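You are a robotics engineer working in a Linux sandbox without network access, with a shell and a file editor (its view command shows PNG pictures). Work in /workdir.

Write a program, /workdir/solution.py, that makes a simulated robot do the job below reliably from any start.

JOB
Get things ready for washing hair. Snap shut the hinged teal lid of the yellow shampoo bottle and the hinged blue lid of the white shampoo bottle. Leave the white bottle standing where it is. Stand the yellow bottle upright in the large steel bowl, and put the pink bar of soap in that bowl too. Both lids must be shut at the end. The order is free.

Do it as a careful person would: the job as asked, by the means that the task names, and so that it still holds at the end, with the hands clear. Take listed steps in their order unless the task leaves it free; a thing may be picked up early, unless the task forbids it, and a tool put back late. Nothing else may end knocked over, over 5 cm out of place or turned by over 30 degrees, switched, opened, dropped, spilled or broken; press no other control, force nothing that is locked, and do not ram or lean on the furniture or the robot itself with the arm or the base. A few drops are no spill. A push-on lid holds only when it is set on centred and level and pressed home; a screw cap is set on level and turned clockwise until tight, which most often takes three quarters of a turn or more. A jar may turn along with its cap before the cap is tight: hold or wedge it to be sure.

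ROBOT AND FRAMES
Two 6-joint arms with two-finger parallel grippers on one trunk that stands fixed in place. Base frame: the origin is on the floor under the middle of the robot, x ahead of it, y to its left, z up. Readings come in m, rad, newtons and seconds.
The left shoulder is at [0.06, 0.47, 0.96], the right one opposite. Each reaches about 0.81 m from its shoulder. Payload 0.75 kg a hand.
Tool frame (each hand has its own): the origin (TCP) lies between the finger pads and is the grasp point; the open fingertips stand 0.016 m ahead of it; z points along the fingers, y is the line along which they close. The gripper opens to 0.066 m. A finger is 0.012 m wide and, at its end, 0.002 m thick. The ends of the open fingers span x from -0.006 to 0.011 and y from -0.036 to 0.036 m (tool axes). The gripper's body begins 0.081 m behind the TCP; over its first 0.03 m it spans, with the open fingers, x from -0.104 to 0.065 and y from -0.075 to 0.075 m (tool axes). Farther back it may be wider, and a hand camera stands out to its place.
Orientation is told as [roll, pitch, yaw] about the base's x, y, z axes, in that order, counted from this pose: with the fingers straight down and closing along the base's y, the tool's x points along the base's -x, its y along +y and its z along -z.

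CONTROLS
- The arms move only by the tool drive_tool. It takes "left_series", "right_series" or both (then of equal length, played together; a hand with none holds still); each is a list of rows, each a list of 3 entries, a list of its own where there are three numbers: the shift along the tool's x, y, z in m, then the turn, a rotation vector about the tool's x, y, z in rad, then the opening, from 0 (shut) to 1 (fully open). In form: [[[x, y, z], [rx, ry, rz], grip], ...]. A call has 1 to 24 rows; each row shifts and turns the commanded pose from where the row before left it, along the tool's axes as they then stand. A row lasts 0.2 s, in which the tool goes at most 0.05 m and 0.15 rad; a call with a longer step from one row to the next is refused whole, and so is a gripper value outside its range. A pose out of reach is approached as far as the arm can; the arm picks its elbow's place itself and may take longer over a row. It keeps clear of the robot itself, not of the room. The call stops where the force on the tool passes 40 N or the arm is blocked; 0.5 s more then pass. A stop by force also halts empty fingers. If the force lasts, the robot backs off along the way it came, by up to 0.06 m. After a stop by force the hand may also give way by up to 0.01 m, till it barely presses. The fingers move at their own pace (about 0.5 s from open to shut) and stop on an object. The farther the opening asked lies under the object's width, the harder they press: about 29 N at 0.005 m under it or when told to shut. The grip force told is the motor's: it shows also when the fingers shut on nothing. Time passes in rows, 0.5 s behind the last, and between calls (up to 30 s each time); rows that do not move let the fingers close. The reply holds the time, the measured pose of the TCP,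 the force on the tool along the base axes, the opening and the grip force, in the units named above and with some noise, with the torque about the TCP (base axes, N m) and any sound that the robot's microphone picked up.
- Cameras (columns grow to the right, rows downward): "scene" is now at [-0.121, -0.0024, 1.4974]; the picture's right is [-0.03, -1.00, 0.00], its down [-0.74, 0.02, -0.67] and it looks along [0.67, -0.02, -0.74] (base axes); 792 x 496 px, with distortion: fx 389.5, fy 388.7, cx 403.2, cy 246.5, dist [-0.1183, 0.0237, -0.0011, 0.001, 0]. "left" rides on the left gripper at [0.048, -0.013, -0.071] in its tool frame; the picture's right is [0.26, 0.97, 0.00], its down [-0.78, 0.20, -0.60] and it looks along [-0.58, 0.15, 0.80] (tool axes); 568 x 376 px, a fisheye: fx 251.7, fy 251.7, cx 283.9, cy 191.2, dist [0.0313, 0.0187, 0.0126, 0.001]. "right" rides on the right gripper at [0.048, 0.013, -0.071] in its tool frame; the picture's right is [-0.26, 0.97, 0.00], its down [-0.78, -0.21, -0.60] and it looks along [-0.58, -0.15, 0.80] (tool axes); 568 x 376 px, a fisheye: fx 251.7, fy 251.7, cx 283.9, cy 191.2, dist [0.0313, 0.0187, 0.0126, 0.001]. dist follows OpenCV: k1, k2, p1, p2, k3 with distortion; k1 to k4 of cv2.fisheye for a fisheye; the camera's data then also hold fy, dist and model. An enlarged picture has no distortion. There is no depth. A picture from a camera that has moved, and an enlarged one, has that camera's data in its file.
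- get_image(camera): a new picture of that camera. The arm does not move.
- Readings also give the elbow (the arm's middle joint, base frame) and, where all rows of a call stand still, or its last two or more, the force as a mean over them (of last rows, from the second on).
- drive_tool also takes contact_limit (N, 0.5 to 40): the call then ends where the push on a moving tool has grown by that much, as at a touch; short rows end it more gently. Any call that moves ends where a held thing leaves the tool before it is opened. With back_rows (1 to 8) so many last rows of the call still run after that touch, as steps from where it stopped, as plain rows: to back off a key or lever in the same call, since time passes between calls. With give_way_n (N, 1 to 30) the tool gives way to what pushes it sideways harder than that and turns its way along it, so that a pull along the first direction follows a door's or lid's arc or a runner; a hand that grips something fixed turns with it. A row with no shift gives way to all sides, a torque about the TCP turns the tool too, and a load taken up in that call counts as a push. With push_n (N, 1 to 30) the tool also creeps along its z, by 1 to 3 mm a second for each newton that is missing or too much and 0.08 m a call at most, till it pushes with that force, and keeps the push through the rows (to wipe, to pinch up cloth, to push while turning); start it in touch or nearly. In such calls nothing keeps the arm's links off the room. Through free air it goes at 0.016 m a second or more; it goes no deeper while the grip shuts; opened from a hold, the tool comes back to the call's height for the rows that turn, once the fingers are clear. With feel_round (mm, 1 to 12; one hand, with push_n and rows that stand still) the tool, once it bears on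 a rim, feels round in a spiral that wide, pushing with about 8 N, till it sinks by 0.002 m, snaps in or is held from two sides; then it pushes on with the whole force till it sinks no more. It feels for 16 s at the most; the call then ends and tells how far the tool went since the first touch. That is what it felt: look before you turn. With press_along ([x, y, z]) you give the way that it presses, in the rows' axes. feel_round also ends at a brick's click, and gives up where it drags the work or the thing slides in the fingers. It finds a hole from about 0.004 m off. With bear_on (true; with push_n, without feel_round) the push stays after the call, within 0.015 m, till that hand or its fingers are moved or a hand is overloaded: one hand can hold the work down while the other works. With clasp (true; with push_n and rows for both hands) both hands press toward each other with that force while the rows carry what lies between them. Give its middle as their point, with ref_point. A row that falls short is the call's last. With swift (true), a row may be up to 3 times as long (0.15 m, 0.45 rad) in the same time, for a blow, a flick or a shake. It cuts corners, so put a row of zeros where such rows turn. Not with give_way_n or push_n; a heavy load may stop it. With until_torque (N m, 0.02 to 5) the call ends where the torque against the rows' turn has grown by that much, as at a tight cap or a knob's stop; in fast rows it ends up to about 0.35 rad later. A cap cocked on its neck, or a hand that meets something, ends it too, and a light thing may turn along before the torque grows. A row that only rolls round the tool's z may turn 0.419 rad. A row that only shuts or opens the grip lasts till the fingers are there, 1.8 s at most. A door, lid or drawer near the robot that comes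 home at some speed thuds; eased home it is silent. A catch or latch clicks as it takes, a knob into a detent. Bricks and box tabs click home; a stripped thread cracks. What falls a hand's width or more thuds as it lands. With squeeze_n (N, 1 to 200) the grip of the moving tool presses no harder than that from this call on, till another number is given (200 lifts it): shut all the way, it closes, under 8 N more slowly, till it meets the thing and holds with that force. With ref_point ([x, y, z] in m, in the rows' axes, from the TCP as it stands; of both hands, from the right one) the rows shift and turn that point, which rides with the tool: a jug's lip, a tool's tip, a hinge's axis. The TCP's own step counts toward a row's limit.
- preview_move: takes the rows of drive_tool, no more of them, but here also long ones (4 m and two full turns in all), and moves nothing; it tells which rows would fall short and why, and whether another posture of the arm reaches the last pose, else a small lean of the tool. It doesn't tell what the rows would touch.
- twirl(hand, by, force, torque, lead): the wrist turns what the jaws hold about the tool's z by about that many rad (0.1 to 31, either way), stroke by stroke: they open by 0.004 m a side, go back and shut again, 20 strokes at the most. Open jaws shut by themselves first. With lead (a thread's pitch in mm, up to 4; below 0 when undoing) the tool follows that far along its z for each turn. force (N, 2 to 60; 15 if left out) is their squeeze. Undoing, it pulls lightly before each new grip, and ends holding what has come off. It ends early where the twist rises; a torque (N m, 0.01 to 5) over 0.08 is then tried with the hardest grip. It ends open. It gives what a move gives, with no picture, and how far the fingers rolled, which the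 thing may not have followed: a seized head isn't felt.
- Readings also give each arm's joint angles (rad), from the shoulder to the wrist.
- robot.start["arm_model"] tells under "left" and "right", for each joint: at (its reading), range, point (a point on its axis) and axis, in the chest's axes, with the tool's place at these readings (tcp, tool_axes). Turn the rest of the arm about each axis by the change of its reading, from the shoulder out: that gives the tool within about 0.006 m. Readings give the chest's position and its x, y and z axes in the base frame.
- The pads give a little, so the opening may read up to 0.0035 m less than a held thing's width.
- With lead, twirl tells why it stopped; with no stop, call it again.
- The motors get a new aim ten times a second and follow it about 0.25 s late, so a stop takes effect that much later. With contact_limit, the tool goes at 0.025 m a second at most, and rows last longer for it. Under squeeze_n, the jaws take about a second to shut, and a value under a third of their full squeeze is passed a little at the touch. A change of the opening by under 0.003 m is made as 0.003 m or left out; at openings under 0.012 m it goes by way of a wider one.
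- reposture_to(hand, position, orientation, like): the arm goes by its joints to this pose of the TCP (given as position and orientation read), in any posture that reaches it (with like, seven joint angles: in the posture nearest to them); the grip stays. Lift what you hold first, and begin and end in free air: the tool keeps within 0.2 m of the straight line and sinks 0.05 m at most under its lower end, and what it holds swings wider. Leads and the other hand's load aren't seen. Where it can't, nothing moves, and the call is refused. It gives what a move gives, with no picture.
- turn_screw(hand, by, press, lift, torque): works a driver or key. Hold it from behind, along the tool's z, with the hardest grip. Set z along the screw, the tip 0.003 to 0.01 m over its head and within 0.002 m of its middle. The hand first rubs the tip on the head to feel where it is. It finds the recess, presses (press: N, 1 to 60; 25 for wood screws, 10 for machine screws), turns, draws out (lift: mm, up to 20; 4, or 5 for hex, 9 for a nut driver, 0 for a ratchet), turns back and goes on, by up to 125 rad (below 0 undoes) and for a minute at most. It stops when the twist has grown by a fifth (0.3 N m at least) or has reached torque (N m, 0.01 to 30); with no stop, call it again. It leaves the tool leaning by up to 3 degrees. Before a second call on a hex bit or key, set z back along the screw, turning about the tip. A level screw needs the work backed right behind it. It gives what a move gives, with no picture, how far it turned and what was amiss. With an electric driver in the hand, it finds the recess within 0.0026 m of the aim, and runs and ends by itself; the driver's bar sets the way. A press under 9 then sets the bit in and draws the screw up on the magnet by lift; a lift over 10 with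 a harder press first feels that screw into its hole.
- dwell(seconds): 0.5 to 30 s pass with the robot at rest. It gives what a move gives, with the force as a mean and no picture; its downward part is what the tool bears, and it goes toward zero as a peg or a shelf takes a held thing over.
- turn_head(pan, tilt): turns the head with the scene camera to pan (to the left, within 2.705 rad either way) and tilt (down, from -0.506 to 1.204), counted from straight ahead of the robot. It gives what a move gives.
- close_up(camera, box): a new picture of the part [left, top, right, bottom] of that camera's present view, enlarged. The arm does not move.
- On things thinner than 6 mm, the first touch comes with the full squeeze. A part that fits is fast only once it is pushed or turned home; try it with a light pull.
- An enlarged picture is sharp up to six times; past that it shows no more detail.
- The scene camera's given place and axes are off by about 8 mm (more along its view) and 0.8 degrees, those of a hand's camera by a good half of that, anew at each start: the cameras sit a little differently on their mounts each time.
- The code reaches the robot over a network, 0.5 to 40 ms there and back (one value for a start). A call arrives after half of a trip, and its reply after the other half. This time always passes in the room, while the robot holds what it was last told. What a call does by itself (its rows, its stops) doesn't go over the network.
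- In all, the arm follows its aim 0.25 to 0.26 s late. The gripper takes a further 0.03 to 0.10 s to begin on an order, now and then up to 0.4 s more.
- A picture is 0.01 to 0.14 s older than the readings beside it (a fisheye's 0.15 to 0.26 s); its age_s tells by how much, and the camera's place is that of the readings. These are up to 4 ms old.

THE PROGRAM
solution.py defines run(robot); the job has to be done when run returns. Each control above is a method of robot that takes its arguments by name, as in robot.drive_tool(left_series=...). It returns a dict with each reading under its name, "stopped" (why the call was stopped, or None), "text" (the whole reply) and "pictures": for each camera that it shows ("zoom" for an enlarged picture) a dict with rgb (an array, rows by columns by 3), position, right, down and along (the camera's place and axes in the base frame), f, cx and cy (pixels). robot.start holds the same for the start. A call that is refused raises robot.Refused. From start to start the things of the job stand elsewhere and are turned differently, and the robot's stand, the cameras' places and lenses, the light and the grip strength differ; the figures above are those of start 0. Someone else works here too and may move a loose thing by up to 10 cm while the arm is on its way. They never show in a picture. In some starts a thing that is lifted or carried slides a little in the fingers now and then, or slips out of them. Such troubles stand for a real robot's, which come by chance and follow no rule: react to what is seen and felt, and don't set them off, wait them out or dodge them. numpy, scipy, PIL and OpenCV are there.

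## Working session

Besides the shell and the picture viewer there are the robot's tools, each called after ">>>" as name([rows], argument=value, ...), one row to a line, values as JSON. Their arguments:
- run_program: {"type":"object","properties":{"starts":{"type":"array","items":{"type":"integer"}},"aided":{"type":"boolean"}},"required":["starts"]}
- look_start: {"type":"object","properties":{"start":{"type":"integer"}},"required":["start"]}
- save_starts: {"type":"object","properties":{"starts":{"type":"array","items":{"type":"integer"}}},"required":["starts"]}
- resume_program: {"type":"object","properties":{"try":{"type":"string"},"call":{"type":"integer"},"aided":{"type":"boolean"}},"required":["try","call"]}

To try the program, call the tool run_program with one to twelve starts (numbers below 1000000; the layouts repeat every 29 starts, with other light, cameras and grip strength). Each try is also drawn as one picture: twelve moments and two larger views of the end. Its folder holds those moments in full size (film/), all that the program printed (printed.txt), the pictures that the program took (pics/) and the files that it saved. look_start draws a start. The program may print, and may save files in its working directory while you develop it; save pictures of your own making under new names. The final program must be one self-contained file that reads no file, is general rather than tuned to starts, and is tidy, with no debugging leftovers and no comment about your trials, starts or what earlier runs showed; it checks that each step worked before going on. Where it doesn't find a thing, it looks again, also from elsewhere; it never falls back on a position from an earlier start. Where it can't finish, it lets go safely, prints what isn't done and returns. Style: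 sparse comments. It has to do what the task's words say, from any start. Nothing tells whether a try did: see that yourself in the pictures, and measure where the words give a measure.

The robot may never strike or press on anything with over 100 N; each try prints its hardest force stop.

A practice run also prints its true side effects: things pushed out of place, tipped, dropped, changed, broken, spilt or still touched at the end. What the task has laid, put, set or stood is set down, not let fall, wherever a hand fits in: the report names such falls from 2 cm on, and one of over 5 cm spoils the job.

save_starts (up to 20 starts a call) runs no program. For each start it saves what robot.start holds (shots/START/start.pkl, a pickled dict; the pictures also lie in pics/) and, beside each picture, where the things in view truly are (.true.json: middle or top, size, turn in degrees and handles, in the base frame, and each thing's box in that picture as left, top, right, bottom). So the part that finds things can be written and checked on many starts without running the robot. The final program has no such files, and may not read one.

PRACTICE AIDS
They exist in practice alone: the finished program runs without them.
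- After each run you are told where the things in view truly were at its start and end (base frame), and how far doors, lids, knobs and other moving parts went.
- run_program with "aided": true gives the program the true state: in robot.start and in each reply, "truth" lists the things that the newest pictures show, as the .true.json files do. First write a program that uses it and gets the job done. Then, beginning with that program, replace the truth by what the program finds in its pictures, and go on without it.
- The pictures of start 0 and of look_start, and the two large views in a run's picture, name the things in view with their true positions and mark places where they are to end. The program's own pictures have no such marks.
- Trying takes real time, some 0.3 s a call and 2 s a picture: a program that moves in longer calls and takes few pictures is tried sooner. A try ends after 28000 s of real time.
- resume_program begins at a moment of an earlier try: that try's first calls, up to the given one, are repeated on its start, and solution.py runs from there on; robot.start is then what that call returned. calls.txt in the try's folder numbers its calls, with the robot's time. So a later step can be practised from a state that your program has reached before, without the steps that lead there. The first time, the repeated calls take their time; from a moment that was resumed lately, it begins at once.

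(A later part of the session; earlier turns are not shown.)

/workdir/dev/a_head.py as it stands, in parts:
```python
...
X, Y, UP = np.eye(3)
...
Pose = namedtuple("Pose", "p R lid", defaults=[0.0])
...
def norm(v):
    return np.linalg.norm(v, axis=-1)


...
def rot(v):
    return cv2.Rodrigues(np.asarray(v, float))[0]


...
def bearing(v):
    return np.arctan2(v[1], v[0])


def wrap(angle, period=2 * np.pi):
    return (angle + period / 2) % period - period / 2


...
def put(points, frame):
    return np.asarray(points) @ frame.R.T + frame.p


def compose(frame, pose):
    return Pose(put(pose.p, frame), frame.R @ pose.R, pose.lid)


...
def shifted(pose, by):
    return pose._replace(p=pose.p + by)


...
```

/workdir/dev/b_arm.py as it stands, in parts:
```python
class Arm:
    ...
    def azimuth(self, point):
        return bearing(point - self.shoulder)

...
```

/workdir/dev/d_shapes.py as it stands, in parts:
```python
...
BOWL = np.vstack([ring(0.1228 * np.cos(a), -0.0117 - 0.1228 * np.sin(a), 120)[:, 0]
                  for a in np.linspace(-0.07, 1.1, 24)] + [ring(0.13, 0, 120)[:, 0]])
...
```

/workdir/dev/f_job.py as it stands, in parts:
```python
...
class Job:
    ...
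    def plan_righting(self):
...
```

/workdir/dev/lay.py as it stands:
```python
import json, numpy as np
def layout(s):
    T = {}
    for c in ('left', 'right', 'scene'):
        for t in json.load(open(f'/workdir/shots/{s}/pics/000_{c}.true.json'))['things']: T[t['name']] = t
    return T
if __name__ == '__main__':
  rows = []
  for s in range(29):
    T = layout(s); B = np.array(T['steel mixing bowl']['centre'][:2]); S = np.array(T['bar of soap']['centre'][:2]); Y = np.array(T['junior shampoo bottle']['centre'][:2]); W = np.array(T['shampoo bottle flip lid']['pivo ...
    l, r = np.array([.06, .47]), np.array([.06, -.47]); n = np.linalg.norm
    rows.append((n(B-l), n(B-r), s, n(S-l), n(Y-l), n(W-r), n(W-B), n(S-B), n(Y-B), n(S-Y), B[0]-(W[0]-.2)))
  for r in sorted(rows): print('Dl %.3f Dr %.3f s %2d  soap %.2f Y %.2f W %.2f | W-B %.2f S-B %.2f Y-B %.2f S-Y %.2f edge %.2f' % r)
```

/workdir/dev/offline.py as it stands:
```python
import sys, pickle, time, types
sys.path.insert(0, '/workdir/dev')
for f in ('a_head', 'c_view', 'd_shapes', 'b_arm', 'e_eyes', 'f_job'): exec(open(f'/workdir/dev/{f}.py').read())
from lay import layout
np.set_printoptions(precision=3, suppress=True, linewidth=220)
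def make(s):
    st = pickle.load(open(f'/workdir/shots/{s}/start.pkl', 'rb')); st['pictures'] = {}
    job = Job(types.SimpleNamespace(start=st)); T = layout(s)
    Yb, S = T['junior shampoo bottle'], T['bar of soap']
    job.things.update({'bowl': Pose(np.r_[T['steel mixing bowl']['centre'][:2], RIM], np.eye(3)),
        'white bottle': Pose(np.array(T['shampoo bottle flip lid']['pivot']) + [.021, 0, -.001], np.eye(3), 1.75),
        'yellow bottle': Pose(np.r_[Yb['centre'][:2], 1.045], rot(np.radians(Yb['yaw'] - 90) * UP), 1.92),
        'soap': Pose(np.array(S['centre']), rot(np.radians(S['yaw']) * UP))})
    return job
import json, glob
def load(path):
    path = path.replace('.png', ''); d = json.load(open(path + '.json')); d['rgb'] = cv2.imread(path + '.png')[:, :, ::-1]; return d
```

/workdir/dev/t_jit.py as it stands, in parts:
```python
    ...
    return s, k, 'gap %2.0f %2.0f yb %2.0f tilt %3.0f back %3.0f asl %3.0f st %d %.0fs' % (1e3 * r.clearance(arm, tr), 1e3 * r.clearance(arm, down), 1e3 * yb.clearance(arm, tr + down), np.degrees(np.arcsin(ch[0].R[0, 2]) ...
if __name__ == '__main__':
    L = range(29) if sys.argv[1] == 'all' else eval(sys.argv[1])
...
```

View /workdir/runs/054_start287/film.png

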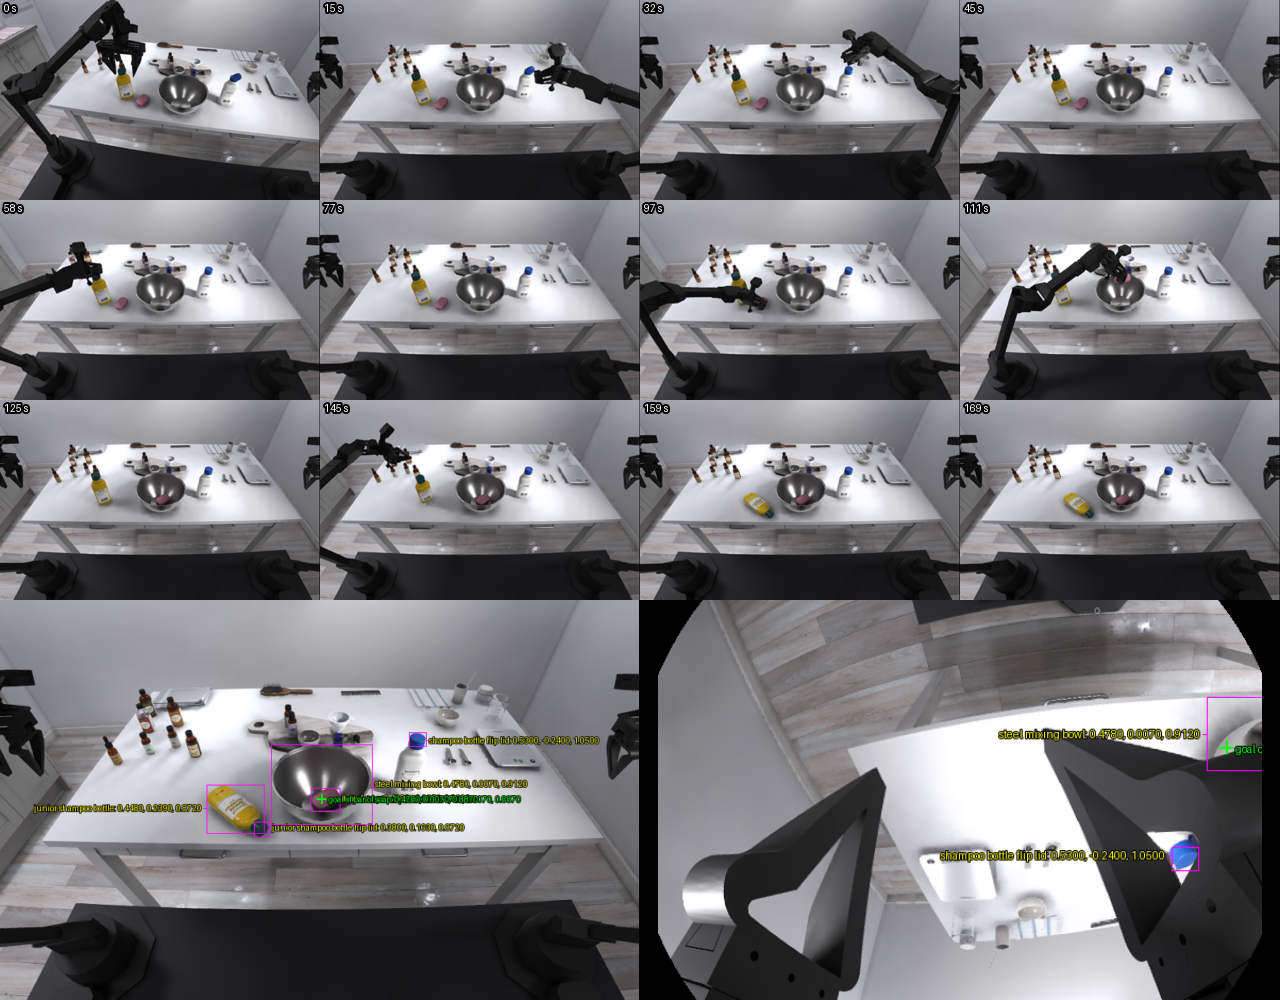

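```bash
cd /workdir; cat dev/an_fall.py | head -40; python dev/an_fall.py 2>&1 | tail -60; ls dev
```

```text
import glob, re, sys
import numpy as np
for d in sorted(glob.glob('/workdir/runs/0[34]*')):
    try: L = open(d + '/log.txt').read().split('\n')
    except OSError: continue
    grp = []
    for l in L:
        m = re.match(r'  fit(\d+) yellow bottle q=([\d.]+) p \[(.*?)\].*up \[(.*?)\].*?(?:err \[(.*?)\])?(?: \S+d lid \S+)? [\d.]+s$', l)
        if m: grp.append((int(m[1]), float(m[2]), np.hypot(*map(float, m[4].split())), np.linalg.norm([float(x) for x in m[5].split()]) if m[5] else -1))
        elif 'survey' in l:
            if len(grp) > 1 and any(g[2] > 20 for g in grp): print(d[14:], ' | '.join(f'{n}: q{q:.2f} up{u:.0f} e{e:.0f}' for n, q, u, e in grp))
            grp = []
        elif l.startswith(('>', '  #')): grp = []
030_start145 2: q0.83 up4 e5 | 3: q0.26 up57 e255 | 4: q0.82 up4 e5
030_start146 2: q0.63 up0 e16 | 3: q0.53 up35 e103
031_start147 35: q0.69 up0 e5 | 36: q0.68 up1 e10 | 37: q0.51 up57 e283 | 38: q0.71 up45 e164
031_start147 41: q0.79 up1 e9 | 42: q0.50 up57 e289 | 43: q0.72 up25 e62
031_start147 46: q0.66 up1 e9 | 47: q0.76 up0 e11 | 48: q0.50 up57 e297 | 49: q0.62 up30 e103
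032_start157 20: q0.54 up14 e10 | 21: q0.85 up2 e4 | 22: q0.32 up57 e300 | 23: q0.86 up5 e20
032_start157 28: q0.55 up13 e7 | 29: q0.84 up2 e4 | 30: q0.31 up57 e299 | 31: q0.86 up5 e20
032_start157 36: q0.59 up13 e7 | 37: q0.84 up2 e4 | 38: q0.32 up57 e300 | 39: q0.85 up5 e20
032_start157 44: q0.58 up13 e7 | 45: q0.84 up2 e4 | 46: q0.34 up57 e300 | 47: q0.87 up5 e20
032_start157 61: q0.84 up2 e5 | 62: q0.84 up2 e5 | 63: q0.35 up57 e300 | 64: q0.84 up5 e21
033_start161 2: q0.80 up0 e4 | 3: q0.25 up57 e320 | 4: q0.77 up1 e7
033_start161 13: q0.84 up1 e5 | 14: q0.84 up1 e5 | 15: q0.22 up57 e313 | 16: q0.76 up1 e8
034_start164 41: q0.33 up1 e48 | 42: q0.46 up57 e258 | 43: q0.97 up37 e16
034_start164 71: q0.41 up1 e105 | 72: q0.49 up57 e159 | 73: q0.97 up46 e29
034_start164 89: q0.51 up0 e106 | 90: q0.55 up57 e125 | 91: q0.83 up54 e18
034_start164 102: q0.69 up1 e99 | 103: q0.52 up57 e138 | 104: q0.73 up44 e84 | 105: q0.95 up47 e28
034_start164 116: q0.57 up1 e102 | 117: q0.47 up57 e148 | 118: q0.64 up21 e106 | 119: q0.99 up47 e26
034_start165 2: q0.82 up1 e7 | 3: q0.23 up57 e285 | 4: q0.91 up1 e7
034_start169 42: q0.83 up2 e7 | 43: q0.83 up1 e8 | 44: q0.39 up57 e295 | 45: q0.85 up5 e3 | 46: q0.85 up5 e3
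034_start173 43: q0.76 up1 e3 | 44: q0.76 up1 e3 | 45: q0.58 up25 e97
034_start173 54: q0.75 up1 e3 | 55: q0.75 up1 e3 | 56: q0.62 up41 e97
034_start173 65: q0.73 up1 e4 | 66: q0.67 up1 e5 | 67: q0.62 up39 e98
039_start164 2: q0.40 up2 e44 | 3: q0.47 up57 e259 | 4: q0.98 up36 e19
039_start164 27: q0.35 up1 e100 | 28: q0.57 up57 e161 | 29: q0.83 up53 e31
039_start164 33: q0.25 up1 e105 | 34: q0.59 up57 e161 | 35: q0.81 up53 e29
039_start164 39: q0.24 up1 e106 | 40: q0.58 up57 e162 | 41: q0.80 up53 e30
039_start164 45: q0.34 up0 e105 | 46: q0.58 up57 e162 | 47: q0.82 up53 e29
039_start164 51: q0.21 up0 e107 | 52: q0.58 up57 e160 | 53: q0.81 up53 e30
040_start164 2: q0.43 up1 e41 | 3: q0.47 up57 e260 | 4: q0.97 up37 e19
041_start164 2: q0.42 up2 e41 | 3: q0.47 up57 e260 | 4: q0.97 up37 e19
042_start126 38: q0.30 up1 e243 | 39: q1.00 up57 e31
042_start126 46: q0.23 up1 e247 | 47: q0.99 up57 e31
042_start126 54: q0.21 up1 e254 | 55: q0.99 up57 e31
042_start201 47: q0.78 up2 e2 | 48: q0.79 up2 e7 | 49: q0.41 up57 e295 | 50: q0.78 up55 e19
045_start203 52: q0.84 up1 e10 | 53: q0.75 up1 e6 | 54: q0.44 up57 e290 | 55: q0.73 up11 e28
048_start232 27: q0.41 up0 e265 | 28: q0.72 up57 e26 | 29: q0.69 up54 e132
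048_start232 38: q0.72 up57 e26 | 39: q0.72 up57 e26 | 40: q0.68 up54 e137
048_start232 47: q0.43 up3 e281 | 48: q0.74 up57 e26 | 49: q0.69 up54 e134
048_start232 57: q0.43 up3 e281 | 58: q0.73 up57 e27 | 59: q0.74 up57 e26 | 60: q0.70 up54 e132
048_start232 89: q0.85 up1 e3 | 90: q0.85 up1 e8 | 91: q0.40 up57 e300 | 92: q0.86 up51 e29
048_start261 28: q0.46 up2 e287 | 29: q0.71 up57 e26 | 30: q0.71 up54 e206
048_start261 36: q0.38 up1 e272 | 37: q0.72 up57 e27 | 38: q0.72 up57 e27 | 39: q0.70 up54 e214
048_start261 48: q0.50 up3 e300 | 49: q0.73 up57 e26 | 50: q0.73 up57 e26 | 51: q0.71 up54 e214
048_start290 34: q0.77 up57 e49 | 35: q0.76 up57 e49
049_start229 35: q0.65 up57 e42 | 36: q0.65 up57 e42 | 37: q0.54 up18 e235
a_head.py
an3.py
an6.py
an_drift.py
an_fall.py
an_final.py
an_lid.py
an_moved.py
an_open.py
an_q.py
an_slip.py
an_snap.py
an_stand.py
an_tau.py
an_yaw.py
b_arm.py
bad.pkl
build.sh
c_view.py
clean_v1.py
cols.py
d_shapes.py
dbg.py
dbg_proj.py
e1.py
e2.py
e3.py
e4.py
e5.py
e6.py
e7.py
e8.py
e_eyes.py
ed.py
f_job.py
finger.pkl
fitbowl.py
fitfinger.py
fitfinger2.py
fitshape.py
fitshape2.py
fitshape3.py
g_run.py
lay.py
lib0.py
load.pkl
mk_load.py
mk_place.py
mont.py
offline.py
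old_b_arm.py
old_dbg.py
show.sh
t2.py
t_167.py
t_all.py
t_bottle.py
t_bowl.py
t_dark.py
t_dark2.py
t_edge.py
t_find.py
t_find2.py
t_fit.py
t_jit.py
t_lay.py
t_load.py
t_load2.py
t_mask.py
t_meet.py
t_meet2.py
t_meet3.py
t_meet4.py
t_moved.py
t_plan.py
t_plot.py
t_right.py
t_rim.py
t_route.py
t_scene.py
t_shove.py
t_side.py
t_side2.py
t_soap.py
t_spot.py
t_stand.py
t_yaw.py
unused.py
x_aside.py
x_hook.py
x_lean.py
x_place.py
x_press.py
x_right.py
x_sweep.py
```

```bash
cd /workdir; cat dev/a_head.py; sed -n 1,67p dev/d_shapes.py
```

```text
"""Snap both shampoo lids shut, then put the soap and the yellow bottle into the steel bowl."""
from collections import Counter, namedtuple
from contextlib import suppress
from functools import partial
from itertools import product

import cv2
import numpy as np
from scipy.optimize import least_squares
from scipy.spatial import cKDTree
from scipy.spatial.transform import Rotation

X, Y, UP = np.eye(3)
DOWN_POSE = np.diag([-1.0, 1.0, -1.0])
TABLE = 0.85
BOWL_FLOOR = TABLE + 0.004
RIM = TABLE + 0.125
BOTTLE_HEIGHT = 0.195
OPENING = 0.066
WRIST = 0.2
REACH = 0.588
LOADED_REACH = 0.576
FALLEN = 0.35
HANDOVER_COST = 0.9
LIDDED = ("white bottle", "yellow bottle")
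TRIES = 5

Pose = namedtuple("Pose", "p R lid", defaults=[0.0])


class Trouble(Exception):
    """A step that cannot be carried out as things stand."""


class ForceStop(Trouble):
    """A move that the force limit cut short."""


class NoWay(Trouble):
    """A step for which no motion is within reach and clear of things."""


def norm(v):
    return np.linalg.norm(v, axis=-1)


def unit(v):
    return np.asarray(v, float) / norm(v)[..., None]


def rot(v):
    return cv2.Rodrigues(np.asarray(v, float))[0]


def rotvec(R):
    return Rotation.from_matrix(R).as_rotvec()


def heading(azimuth):
    return np.stack([np.cos(azimuth), np.sin(azimuth), 0 * azimuth], -1)


def bearing(v):
    return np.arctan2(v[1], v[0])


def wrap(angle, period=2 * np.pi):
    return (angle + period / 2) % period - period / 2


def aim(azimuth, tilt, roll=0.0):
    """Tool axes for fingers that lean from straight down by tilt towards azimuth."""
    return rot(azimuth * UP) @ rot(-tilt * Y) @ DOWN_POSE @ rot(roll * UP)


def put(points, frame):
    return np.asarray(points) @ frame.R.T + frame.p


def compose(frame, pose):
    return Pose(put(pose.p, frame), frame.R @ pose.R, pose.lid)


def inverse(pose):
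    return Pose(-pose.R.T @ pose.p, pose.R.T)


def shifted(pose, by):
    return pose._replace(p=pose.p + by)


def backed(pose, distance):
    return shifted(pose, -distance * pose.R[:, 2])


def level(pose):
    """The same place and heading, upright."""
    return pose._replace(R=rot(bearing(pose.R[:, 0]) * UP))


def lean(pose):
    return np.arccos(np.clip(pose.R[2, 2], -1, 1))


def slab(*rings):
    """Corners of a convex body from its rings: height, half length, half width, squareness."""
    circle = heading(np.linspace(0, 2 * np.pi, 32, endpoint=False))[:, :2]
    return np.vstack([np.c_[np.sign(circle) * np.abs(circle) ** (2 / n) * [a, b], np.full(32, z)]
                      for z, a, b, n in rings])


def block(low, high, spacing=0.015):
    return np.array(list(product(*[np.linspace(a, b, int((b - a) / spacing) + 2) for a, b in zip(low, high)])))


def skin(corners):
    """Points all over a slab, some 8 mm apart."""
    rings = corners.reshape(-1, 32, 3)
    rings = np.concatenate([[rings[0] * [0, 0, 1]], rings, [rings[-1] * [0, 0, 1]]])
    return np.vstack([np.linspace(a, b, int(norm(b - a).max() / 0.008) + 2).reshape(-1, 3)
                      for a, b in zip(rings, rings[1:])])


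def ring(radius, z=0.0, count=72):
    angle = np.linspace(0, 2 * np.pi, count, endpoint=False)
    return radius * heading(angle[:, None] + [0, 0.01]) + z * UP


# A bottle's frame lies in the top of its cap; its x points from the hinge to the lid's tab.
HINGE = np.array([-0.021, 0, 0.001])
CAP = slab((-0.015, 0.0202, 0.0202, 2), (0, 0.0202, 0.0202, 2))
LID = slab((-0.0016, 0.0202, 0.0202, 2), (0.0083, 0.0202, 0.0202, 2))
TAB = block((0.015, -0.0068, 0.0007), (0.0241, 0.0068, 0.0034))
SHOULDER = (-0.0403, 0.0196, 0.031, 2.4)
BODY = slab((-0.194, 0.016, 0.029, 2.8), (-0.1886, 0.0216, 0.0375, 2.8), (-0.0556, 0.0216, 0.0375, 2.8),
            (-0.0477, 0.0201, 0.0361, 2.8), SHOULDER)
NECK = slab(SHOULDER, (-0.016, 0.016, 0.016, 2))
SOAP = slab(*[(0.003 * np.sign(a) + 0.012 * np.sin(a), 0.031 + 0.012 * np.cos(a), 0.015 + 0.012 * np.cos(a), 3.6)
              for a in np.radians([-90, -65, -35, -1, 1, 35, 65, 90])])
# The bowl's frame lies in the middle of its rim.
RIM_WIRE = np.vstack([ring(0.1297), ring(0.1225, -0.0035)])
BOWL = np.vstack([ring(0.1228 * np.cos(a), -0.0117 - 0.1228 * np.sin(a), 120)[:, 0]
                  for a in np.linspace(-0.07, 1.1, 24)] + [ring(0.13, 0, 120)[:, 0]])
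# The outline of an open finger as its hand's camera sees it.
FINGER_EDGE = np.array([[0.0134, 0.0495, -0.012], [0.0088, 0.0336, 0.0164],
                        [-0.0008, 0.0331, 0.0152], [-0.0179, 0.0379, -0.03]])
FINGER_WIRE = np.array([(a + (b - a) * (part + np.array([[0], [0.01 * side]]))) * [1, side, 1]
                        for side in (-1, 1) for a, b in zip(FINGER_EDGE, FINGER_EDGE[1:])
                        for part in np.linspace(0.1, 0.9, 10)])
PAD = np.array([0.003, 0.0, 0.0])
GRIP_WIDTH = {"soap": 0.053, "yellow bottle": 0.04}
COLOURS_OF = {"white bottle": ("blue",), "yellow bottle": ("teal", "yellow"), "soap": ("pink",)}


def parts(colour, pose):
    """The convex parts of that colour, in the base frame."""
    if colour in ("pink", "yellow"):
        return [put(part, pose) for part in ([SOAP] if colour == "pink" else [BODY, NECK])]
    swing = Pose(HINGE, rot(-pose.lid * Y))
    return [put(part, pose) for part in (CAP, put(LID - HINGE, swing), put(TAB - HINGE, swing))]


def surface(name, pose):
    if name == "bowl":
        return put(BOWL, pose)
    if name == "soap":
        return put(skin(SOAP), pose)
    lid = put(np.vstack([skin(LID), TAB]) - HINGE, Pose(HINGE, rot(-pose.lid * Y)))
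    return put(np.vstack([skin(BODY), skin(NECK), skin(CAP), lid]), pose)
```

```bash
cd /workdir; cat dev/an_slip.py | head -30; for d in runs/0[2-5]*; do [ -f $d/log.txt ] && grep -A6 "left the tool" $d/log.txt | grep -m1 -B6 "grip 1.0" | awk -v d=$d '/!! call/{a=$0} /^< /{if(!b)b=$2} /grip 1.0/{print d, substr(a,1,45), b, $0}' | cut -c1-200; done; cat dev/t_right.py; cat dev/x_right.py
```

```text
import re, glob, sys, numpy as np
for f in sorted(glob.glob(f'/workdir/runs/{sys.argv[1]}_*/log.txt')):
    L = open(f).read().split('\n'); out = []; hold = None; pre = []
    for l in L:
        if l.startswith('> grasp'): hold = l[8]
        if l.startswith('> release'): hold = None
        m = re.search(r'fit\d+ (soap|yellow).*?moved \[([^]]*)\]', l)
        if m and hold == m.group(1)[0]: out.append(hold + '%.0f' % np.linalg.norm(np.array(m.group(2).split(), float)))
        m = re.search(r' op ([\d.]+)', l)
        if m and hold and float(m.group(1)) < .03: out.append('LOST')
        for k in 'syb':
            m = re.search(r' ' + k + r'\[([^]]*)\]', l)
            if m and not any(x.startswith('> grasp') for x in L[:L.index(l)]): pre.append((k, np.array(eval(m.group(1)))))
    mv = {k: max([np.linalg.norm(p - next(q for kk, q in pre if kk == k)) for kk, p in pre if kk == k], default=0) for k in 'syb'}
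    print(f.split('/')[-2], ' '.join(out), {k: round(v * 1e3) for k, v in mv.items() if v > .008})
runs/025_start105   !! call 125 stopped in row 4 (left hand): t take_bottle   #126 grip 1.0 0.0659 0.1 y[0.629, 0.276, 0.947] y6 t0
runs/025_start118   !! call 134 stopped in row 4 (left hand): t take_bottle   #135 grip 1.0 0.0659 0.0 y[0.503, 0.223, 0.948] y-74 t3
runs/026_start12   !! call 105 stopped in row 4 (left hand): t take_bottle   #106 grip 1.0 0.0659 0.1 y[0.513, 0.319, 0.947] y-89 t0
runs/027_start128   !! call 86 stopped in row 7 (left hand): th take_soap   #87 grip 1.0 0.066 0.0 s[0.519, 0.177, 0.865] y102 t0
runs/028_start136   !! call 113 stopped in row 4 (left hand): t take_bottle   #114 grip 1.0 0.0657 0.0 y[0.392, 0.26, 0.948] y-95 t0
runs/029_start120   !! call 105 stopped in row 6 (left hand): t take_soap   #106 grip 1.0 0.066 0.1 s[0.447, 0.112, 0.865] y-102 t0
runs/032_start149   !! call 78 stopped in row 7 (left hand): th take_soap   #79 grip 1.0 0.066 0.0 s[0.447, 0.116, 0.865] y-102 t0
runs/032_start153   !! call 88 stopped in row 8 (left hand): th take_soap   #89 grip 1.0 0.0657 0.0 s[0.421, 0.402, 0.865] y-58 t0
runs/032_start156   !! call 104 stopped in row 5 (left hand): t take_bottle   #105 grip 1.0 0.0659 0.0 y[0.52, 0.309, 0.947] y133 t1
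runs/042_start126   !! call 97 stopped in row 6 (left hand): th take_bottle   #98 grip 1.0 0.066 0.1 y[0.47, 0.2, 0.872] y101 t90 ylid 0.0
runs/045_start167   !! call 96 stopped in row 7 (left hand): th take_stock   #97 grip 1.0 0.0655 0.1 s[0.522, 0.176, 0.865] y-96 t11
runs/046_start167   !! call 110 stopped in row 4 (left hand): t take_soap   #111 grip 1.0 0.066 0.1 s[0.554, 0.128, 0.865] y-75 t11
runs/047_start14   !! call 24 stopped in row 6 (left hand): th    #25 grip 1.0 0.066 0.1 s[0.523, 0.231, 0.873] y-168 t32
runs/047_start8   !! call 140 stopped in row 4 (left hand): t    #141 grip 1.0 0.066 0.2 s[0.404, 0.366, 0.865] y-62 t0
runs/048_start232   !! call 120 stopped in row 10 (left hand):  right_bottle   #121 grip 1.0 0.0657 0.0 y[0.568, 0.28, 0.873] y42 t89 ylid 0.0
runs/053_start275   !! call 91 stopped in row 8 (left hand): th take_soap   #92 grip 1.0 0.0658 0.1 s[0.534, 0.244, 0.865] y-171 t0
runs/054_start258   !! call 71 stopped in row 6 (left hand): th take_soap   #72 grip 1.0 0.0655 0.1 s[0.456, 0.23, 0.865] y155 t0
runs/054_start287   !! call 102 stopped in row 7 (left hand): t lift_bottle   #103 grip 1.0 0.066 0.1 y[0.449, 0.239, 0.872] y138 t90 ylid 0.0
exec(open('/workdir/dev/offline.py').read())
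from multiprocessing import Pool
def one(s):
    out = []
    for side in (1, -1):
        job = make(s); b = job.things['yellow bottle']._replace(lid=0); job.things.pop('soap')
        foot = put([side * .02, 0, -.192], b); f = compose(Pose(foot, rot(side * np.pi / 2 * b.R[:, 1])), shifted(b, -foot)); job.things['yellow bottle'] = f
        if norm((f.p - job.things['bowl'].p)[:2]) < .15: out.append('bowl'); continue
        t0 = time.time()
        try: arm, a, c, r = job.plan_righting(); out.append('%s%.0f,%.0f,%.0f' % (arm.side[0], *np.degrees([a, c, r])))
        except Trouble: out.append('NONE(%.2f,%.2f)' % tuple(f.p[:2]))
    return '%d %s' % (s, ' '.join(out))
print(' | '.join(Pool(4).map(one, range(29))))
def _run(robot):
    st = pickle.load(open('/workdir/shots/19/start.pkl', 'rb'))
    for k in ('arm_model', 'chest position'): robot.start.setdefault(k, st[k])
    robot.start.setdefault('pictures', {})
    job = Job(robot); job.eyes.snapped.update(LIDDED)
    for _ in range(12):
        try:
            if not job.work(): break
        except Trouble as t: print(t)
    print([w for w, _, _ in job.steps_left()])
```

```bash
cd /workdir/dev; cat > t_right2.py <<'E'
from offline import *
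from multiprocessing import Pool
def fallen(s, side, k=0):
    rng = np.random.default_rng(100 * s + 10 * k + side + 1)
    job = make(s); b = job.things['yellow bottle']._replace(lid=0); job.things.pop('soap')
    job.things['white bottle'] = job.things['white bottle']._replace(lid=0)
    if k: b = Pose(b.p + rng.normal(0, .012, 3) * [1, 1, 0], rot(rng.normal(0, .2) * UP) @ b.R)
    foot = put([side * .02, 0, -.192], b); f = compose(Pose(foot, rot(side * np.pi / 2 * b.R[:, 1])), shifted(b, -foot))
    f = shifted(f, -0.012 * f.R[:, 2] + (0.872 - f.p[2]) * UP); job.things['yellow bottle'] = f
    return job, f
def one(a):
    job, f = fallen(*a); d = norm((f.p - job.things['bowl'].p)[:2]); r = norm((f.p - job.left.shoulder)[:2])
    edge = job.things['white bottle'].p[0] - .19
    info = '%s cap(%.2f,%.2f) bowl %.3f reach %.2f dir %.0f' % (a, *f.p[:2], d, r, np.degrees(wrap(bearing(f.R[:, 2]) - job.left.azimuth(f.p))))
    if np.min(norm((np.linspace(f.p, put([0, 0, -.19], f), 10) - job.things['bowl'].p)[:, :2])) < .125: return 'HITS BOWL ' + info
    if put([0, 0, -.11], f)[0] < edge: return 'OFF ' + info
    try: arm, a, c, r = job.plan_righting(); return 'ok'
    except Trouble: return 'NONE ' + info
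if __name__ == '__main__':
    R = Pool(2).map(one, [(s, side, k) for s in range(29) for side in (1, -1) for k in range(int(sys.argv[1]))])
    print(Counter(r.split()[0] for r in R)); print('\n'.join(sorted(r for r in R if r != 'ok')))
E
time python t_right2.py 1
```

```text
Counter({'ok': 33, 'NONE': 22, 'HITS': 3})
HITS BOWL (15, -1, 0) cap(0.42,0.07) bowl 0.122 reach 0.54 dir -93
HITS BOWL (18, 1, 0) cap(0.65,0.08) bowl 0.108 reach 0.71 dir -51
HITS BOWL (4, 1, 0) cap(0.55,0.03) bowl 0.121 reach 0.66 dir -70
NONE (1, 1, 0) cap(0.75,0.16) bowl 0.330 reach 0.75 dir 16
NONE (10, 1, 0) cap(0.74,0.28) bowl 0.430 reach 0.71 dir 32
NONE (13, 1, 0) cap(0.77,0.34) bowl 0.508 reach 0.72 dir 25
NONE (15, 1, 0) cap(0.73,0.31) bowl 0.378 reach 0.69 dir 51
NONE (16, 1, 0) cap(0.74,0.23) bowl 0.446 reach 0.72 dir 3
NONE (17, -1, 0) cap(0.39,0.15) bowl 0.183 reach 0.46 dir -112
NONE (17, 1, 0) cap(0.76,0.31) bowl 0.354 reach 0.71 dir 37
NONE (2, -1, 0) cap(0.72,0.29) bowl 0.468 reach 0.68 dir 29
NONE (21, 1, 0) cap(0.69,0.04) bowl 0.149 reach 0.77 dir -32
NONE (22, 1, 0) cap(0.71,0.40) bowl 0.522 reach 0.65 dir 51
NONE (23, -1, 0) cap(0.70,0.16) bowl 0.283 reach 0.71 dir 8
NONE (25, -1, 0) cap(0.74,0.47) bowl 0.553 reach 0.68 dir 61
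NONE (25, 1, 0) cap(0.55,0.12) bowl 0.164 reach 0.60 dir -83
NONE (27, 1, 0) cap(0.77,0.41) bowl 0.532 reach 0.71 dir 47
NONE (28, 1, 0) cap(0.80,0.22) bowl 0.378 reach 0.78 dir -1
NONE (3, 1, 0) cap(0.81,0.37) bowl 0.508 reach 0.75 dir 16
NONE (4, -1, 0) cap(0.69,0.40) bowl 0.517 reach 0.64 dir 74
NONE (5, -1, 0) cap(0.69,0.16) bowl 0.480 reach 0.70 dir 43
NONE (6, 1, 0) cap(0.45,0.14) bowl 0.171 reach 0.51 dir -85
NONE (7, 1, 0) cap(0.61,0.14) bowl 0.159 reach 0.64 dir -33
NONE (8, 1, 0) cap(0.78,0.16) bowl 0.283 reach 0.78 dir -8
NONE (9, 1, 0) cap(0.79,0.44) bowl 0.540 reach 0.73 dir 39
real	0m20.553s
user	0m36.683s
sys	0m0.123s
```

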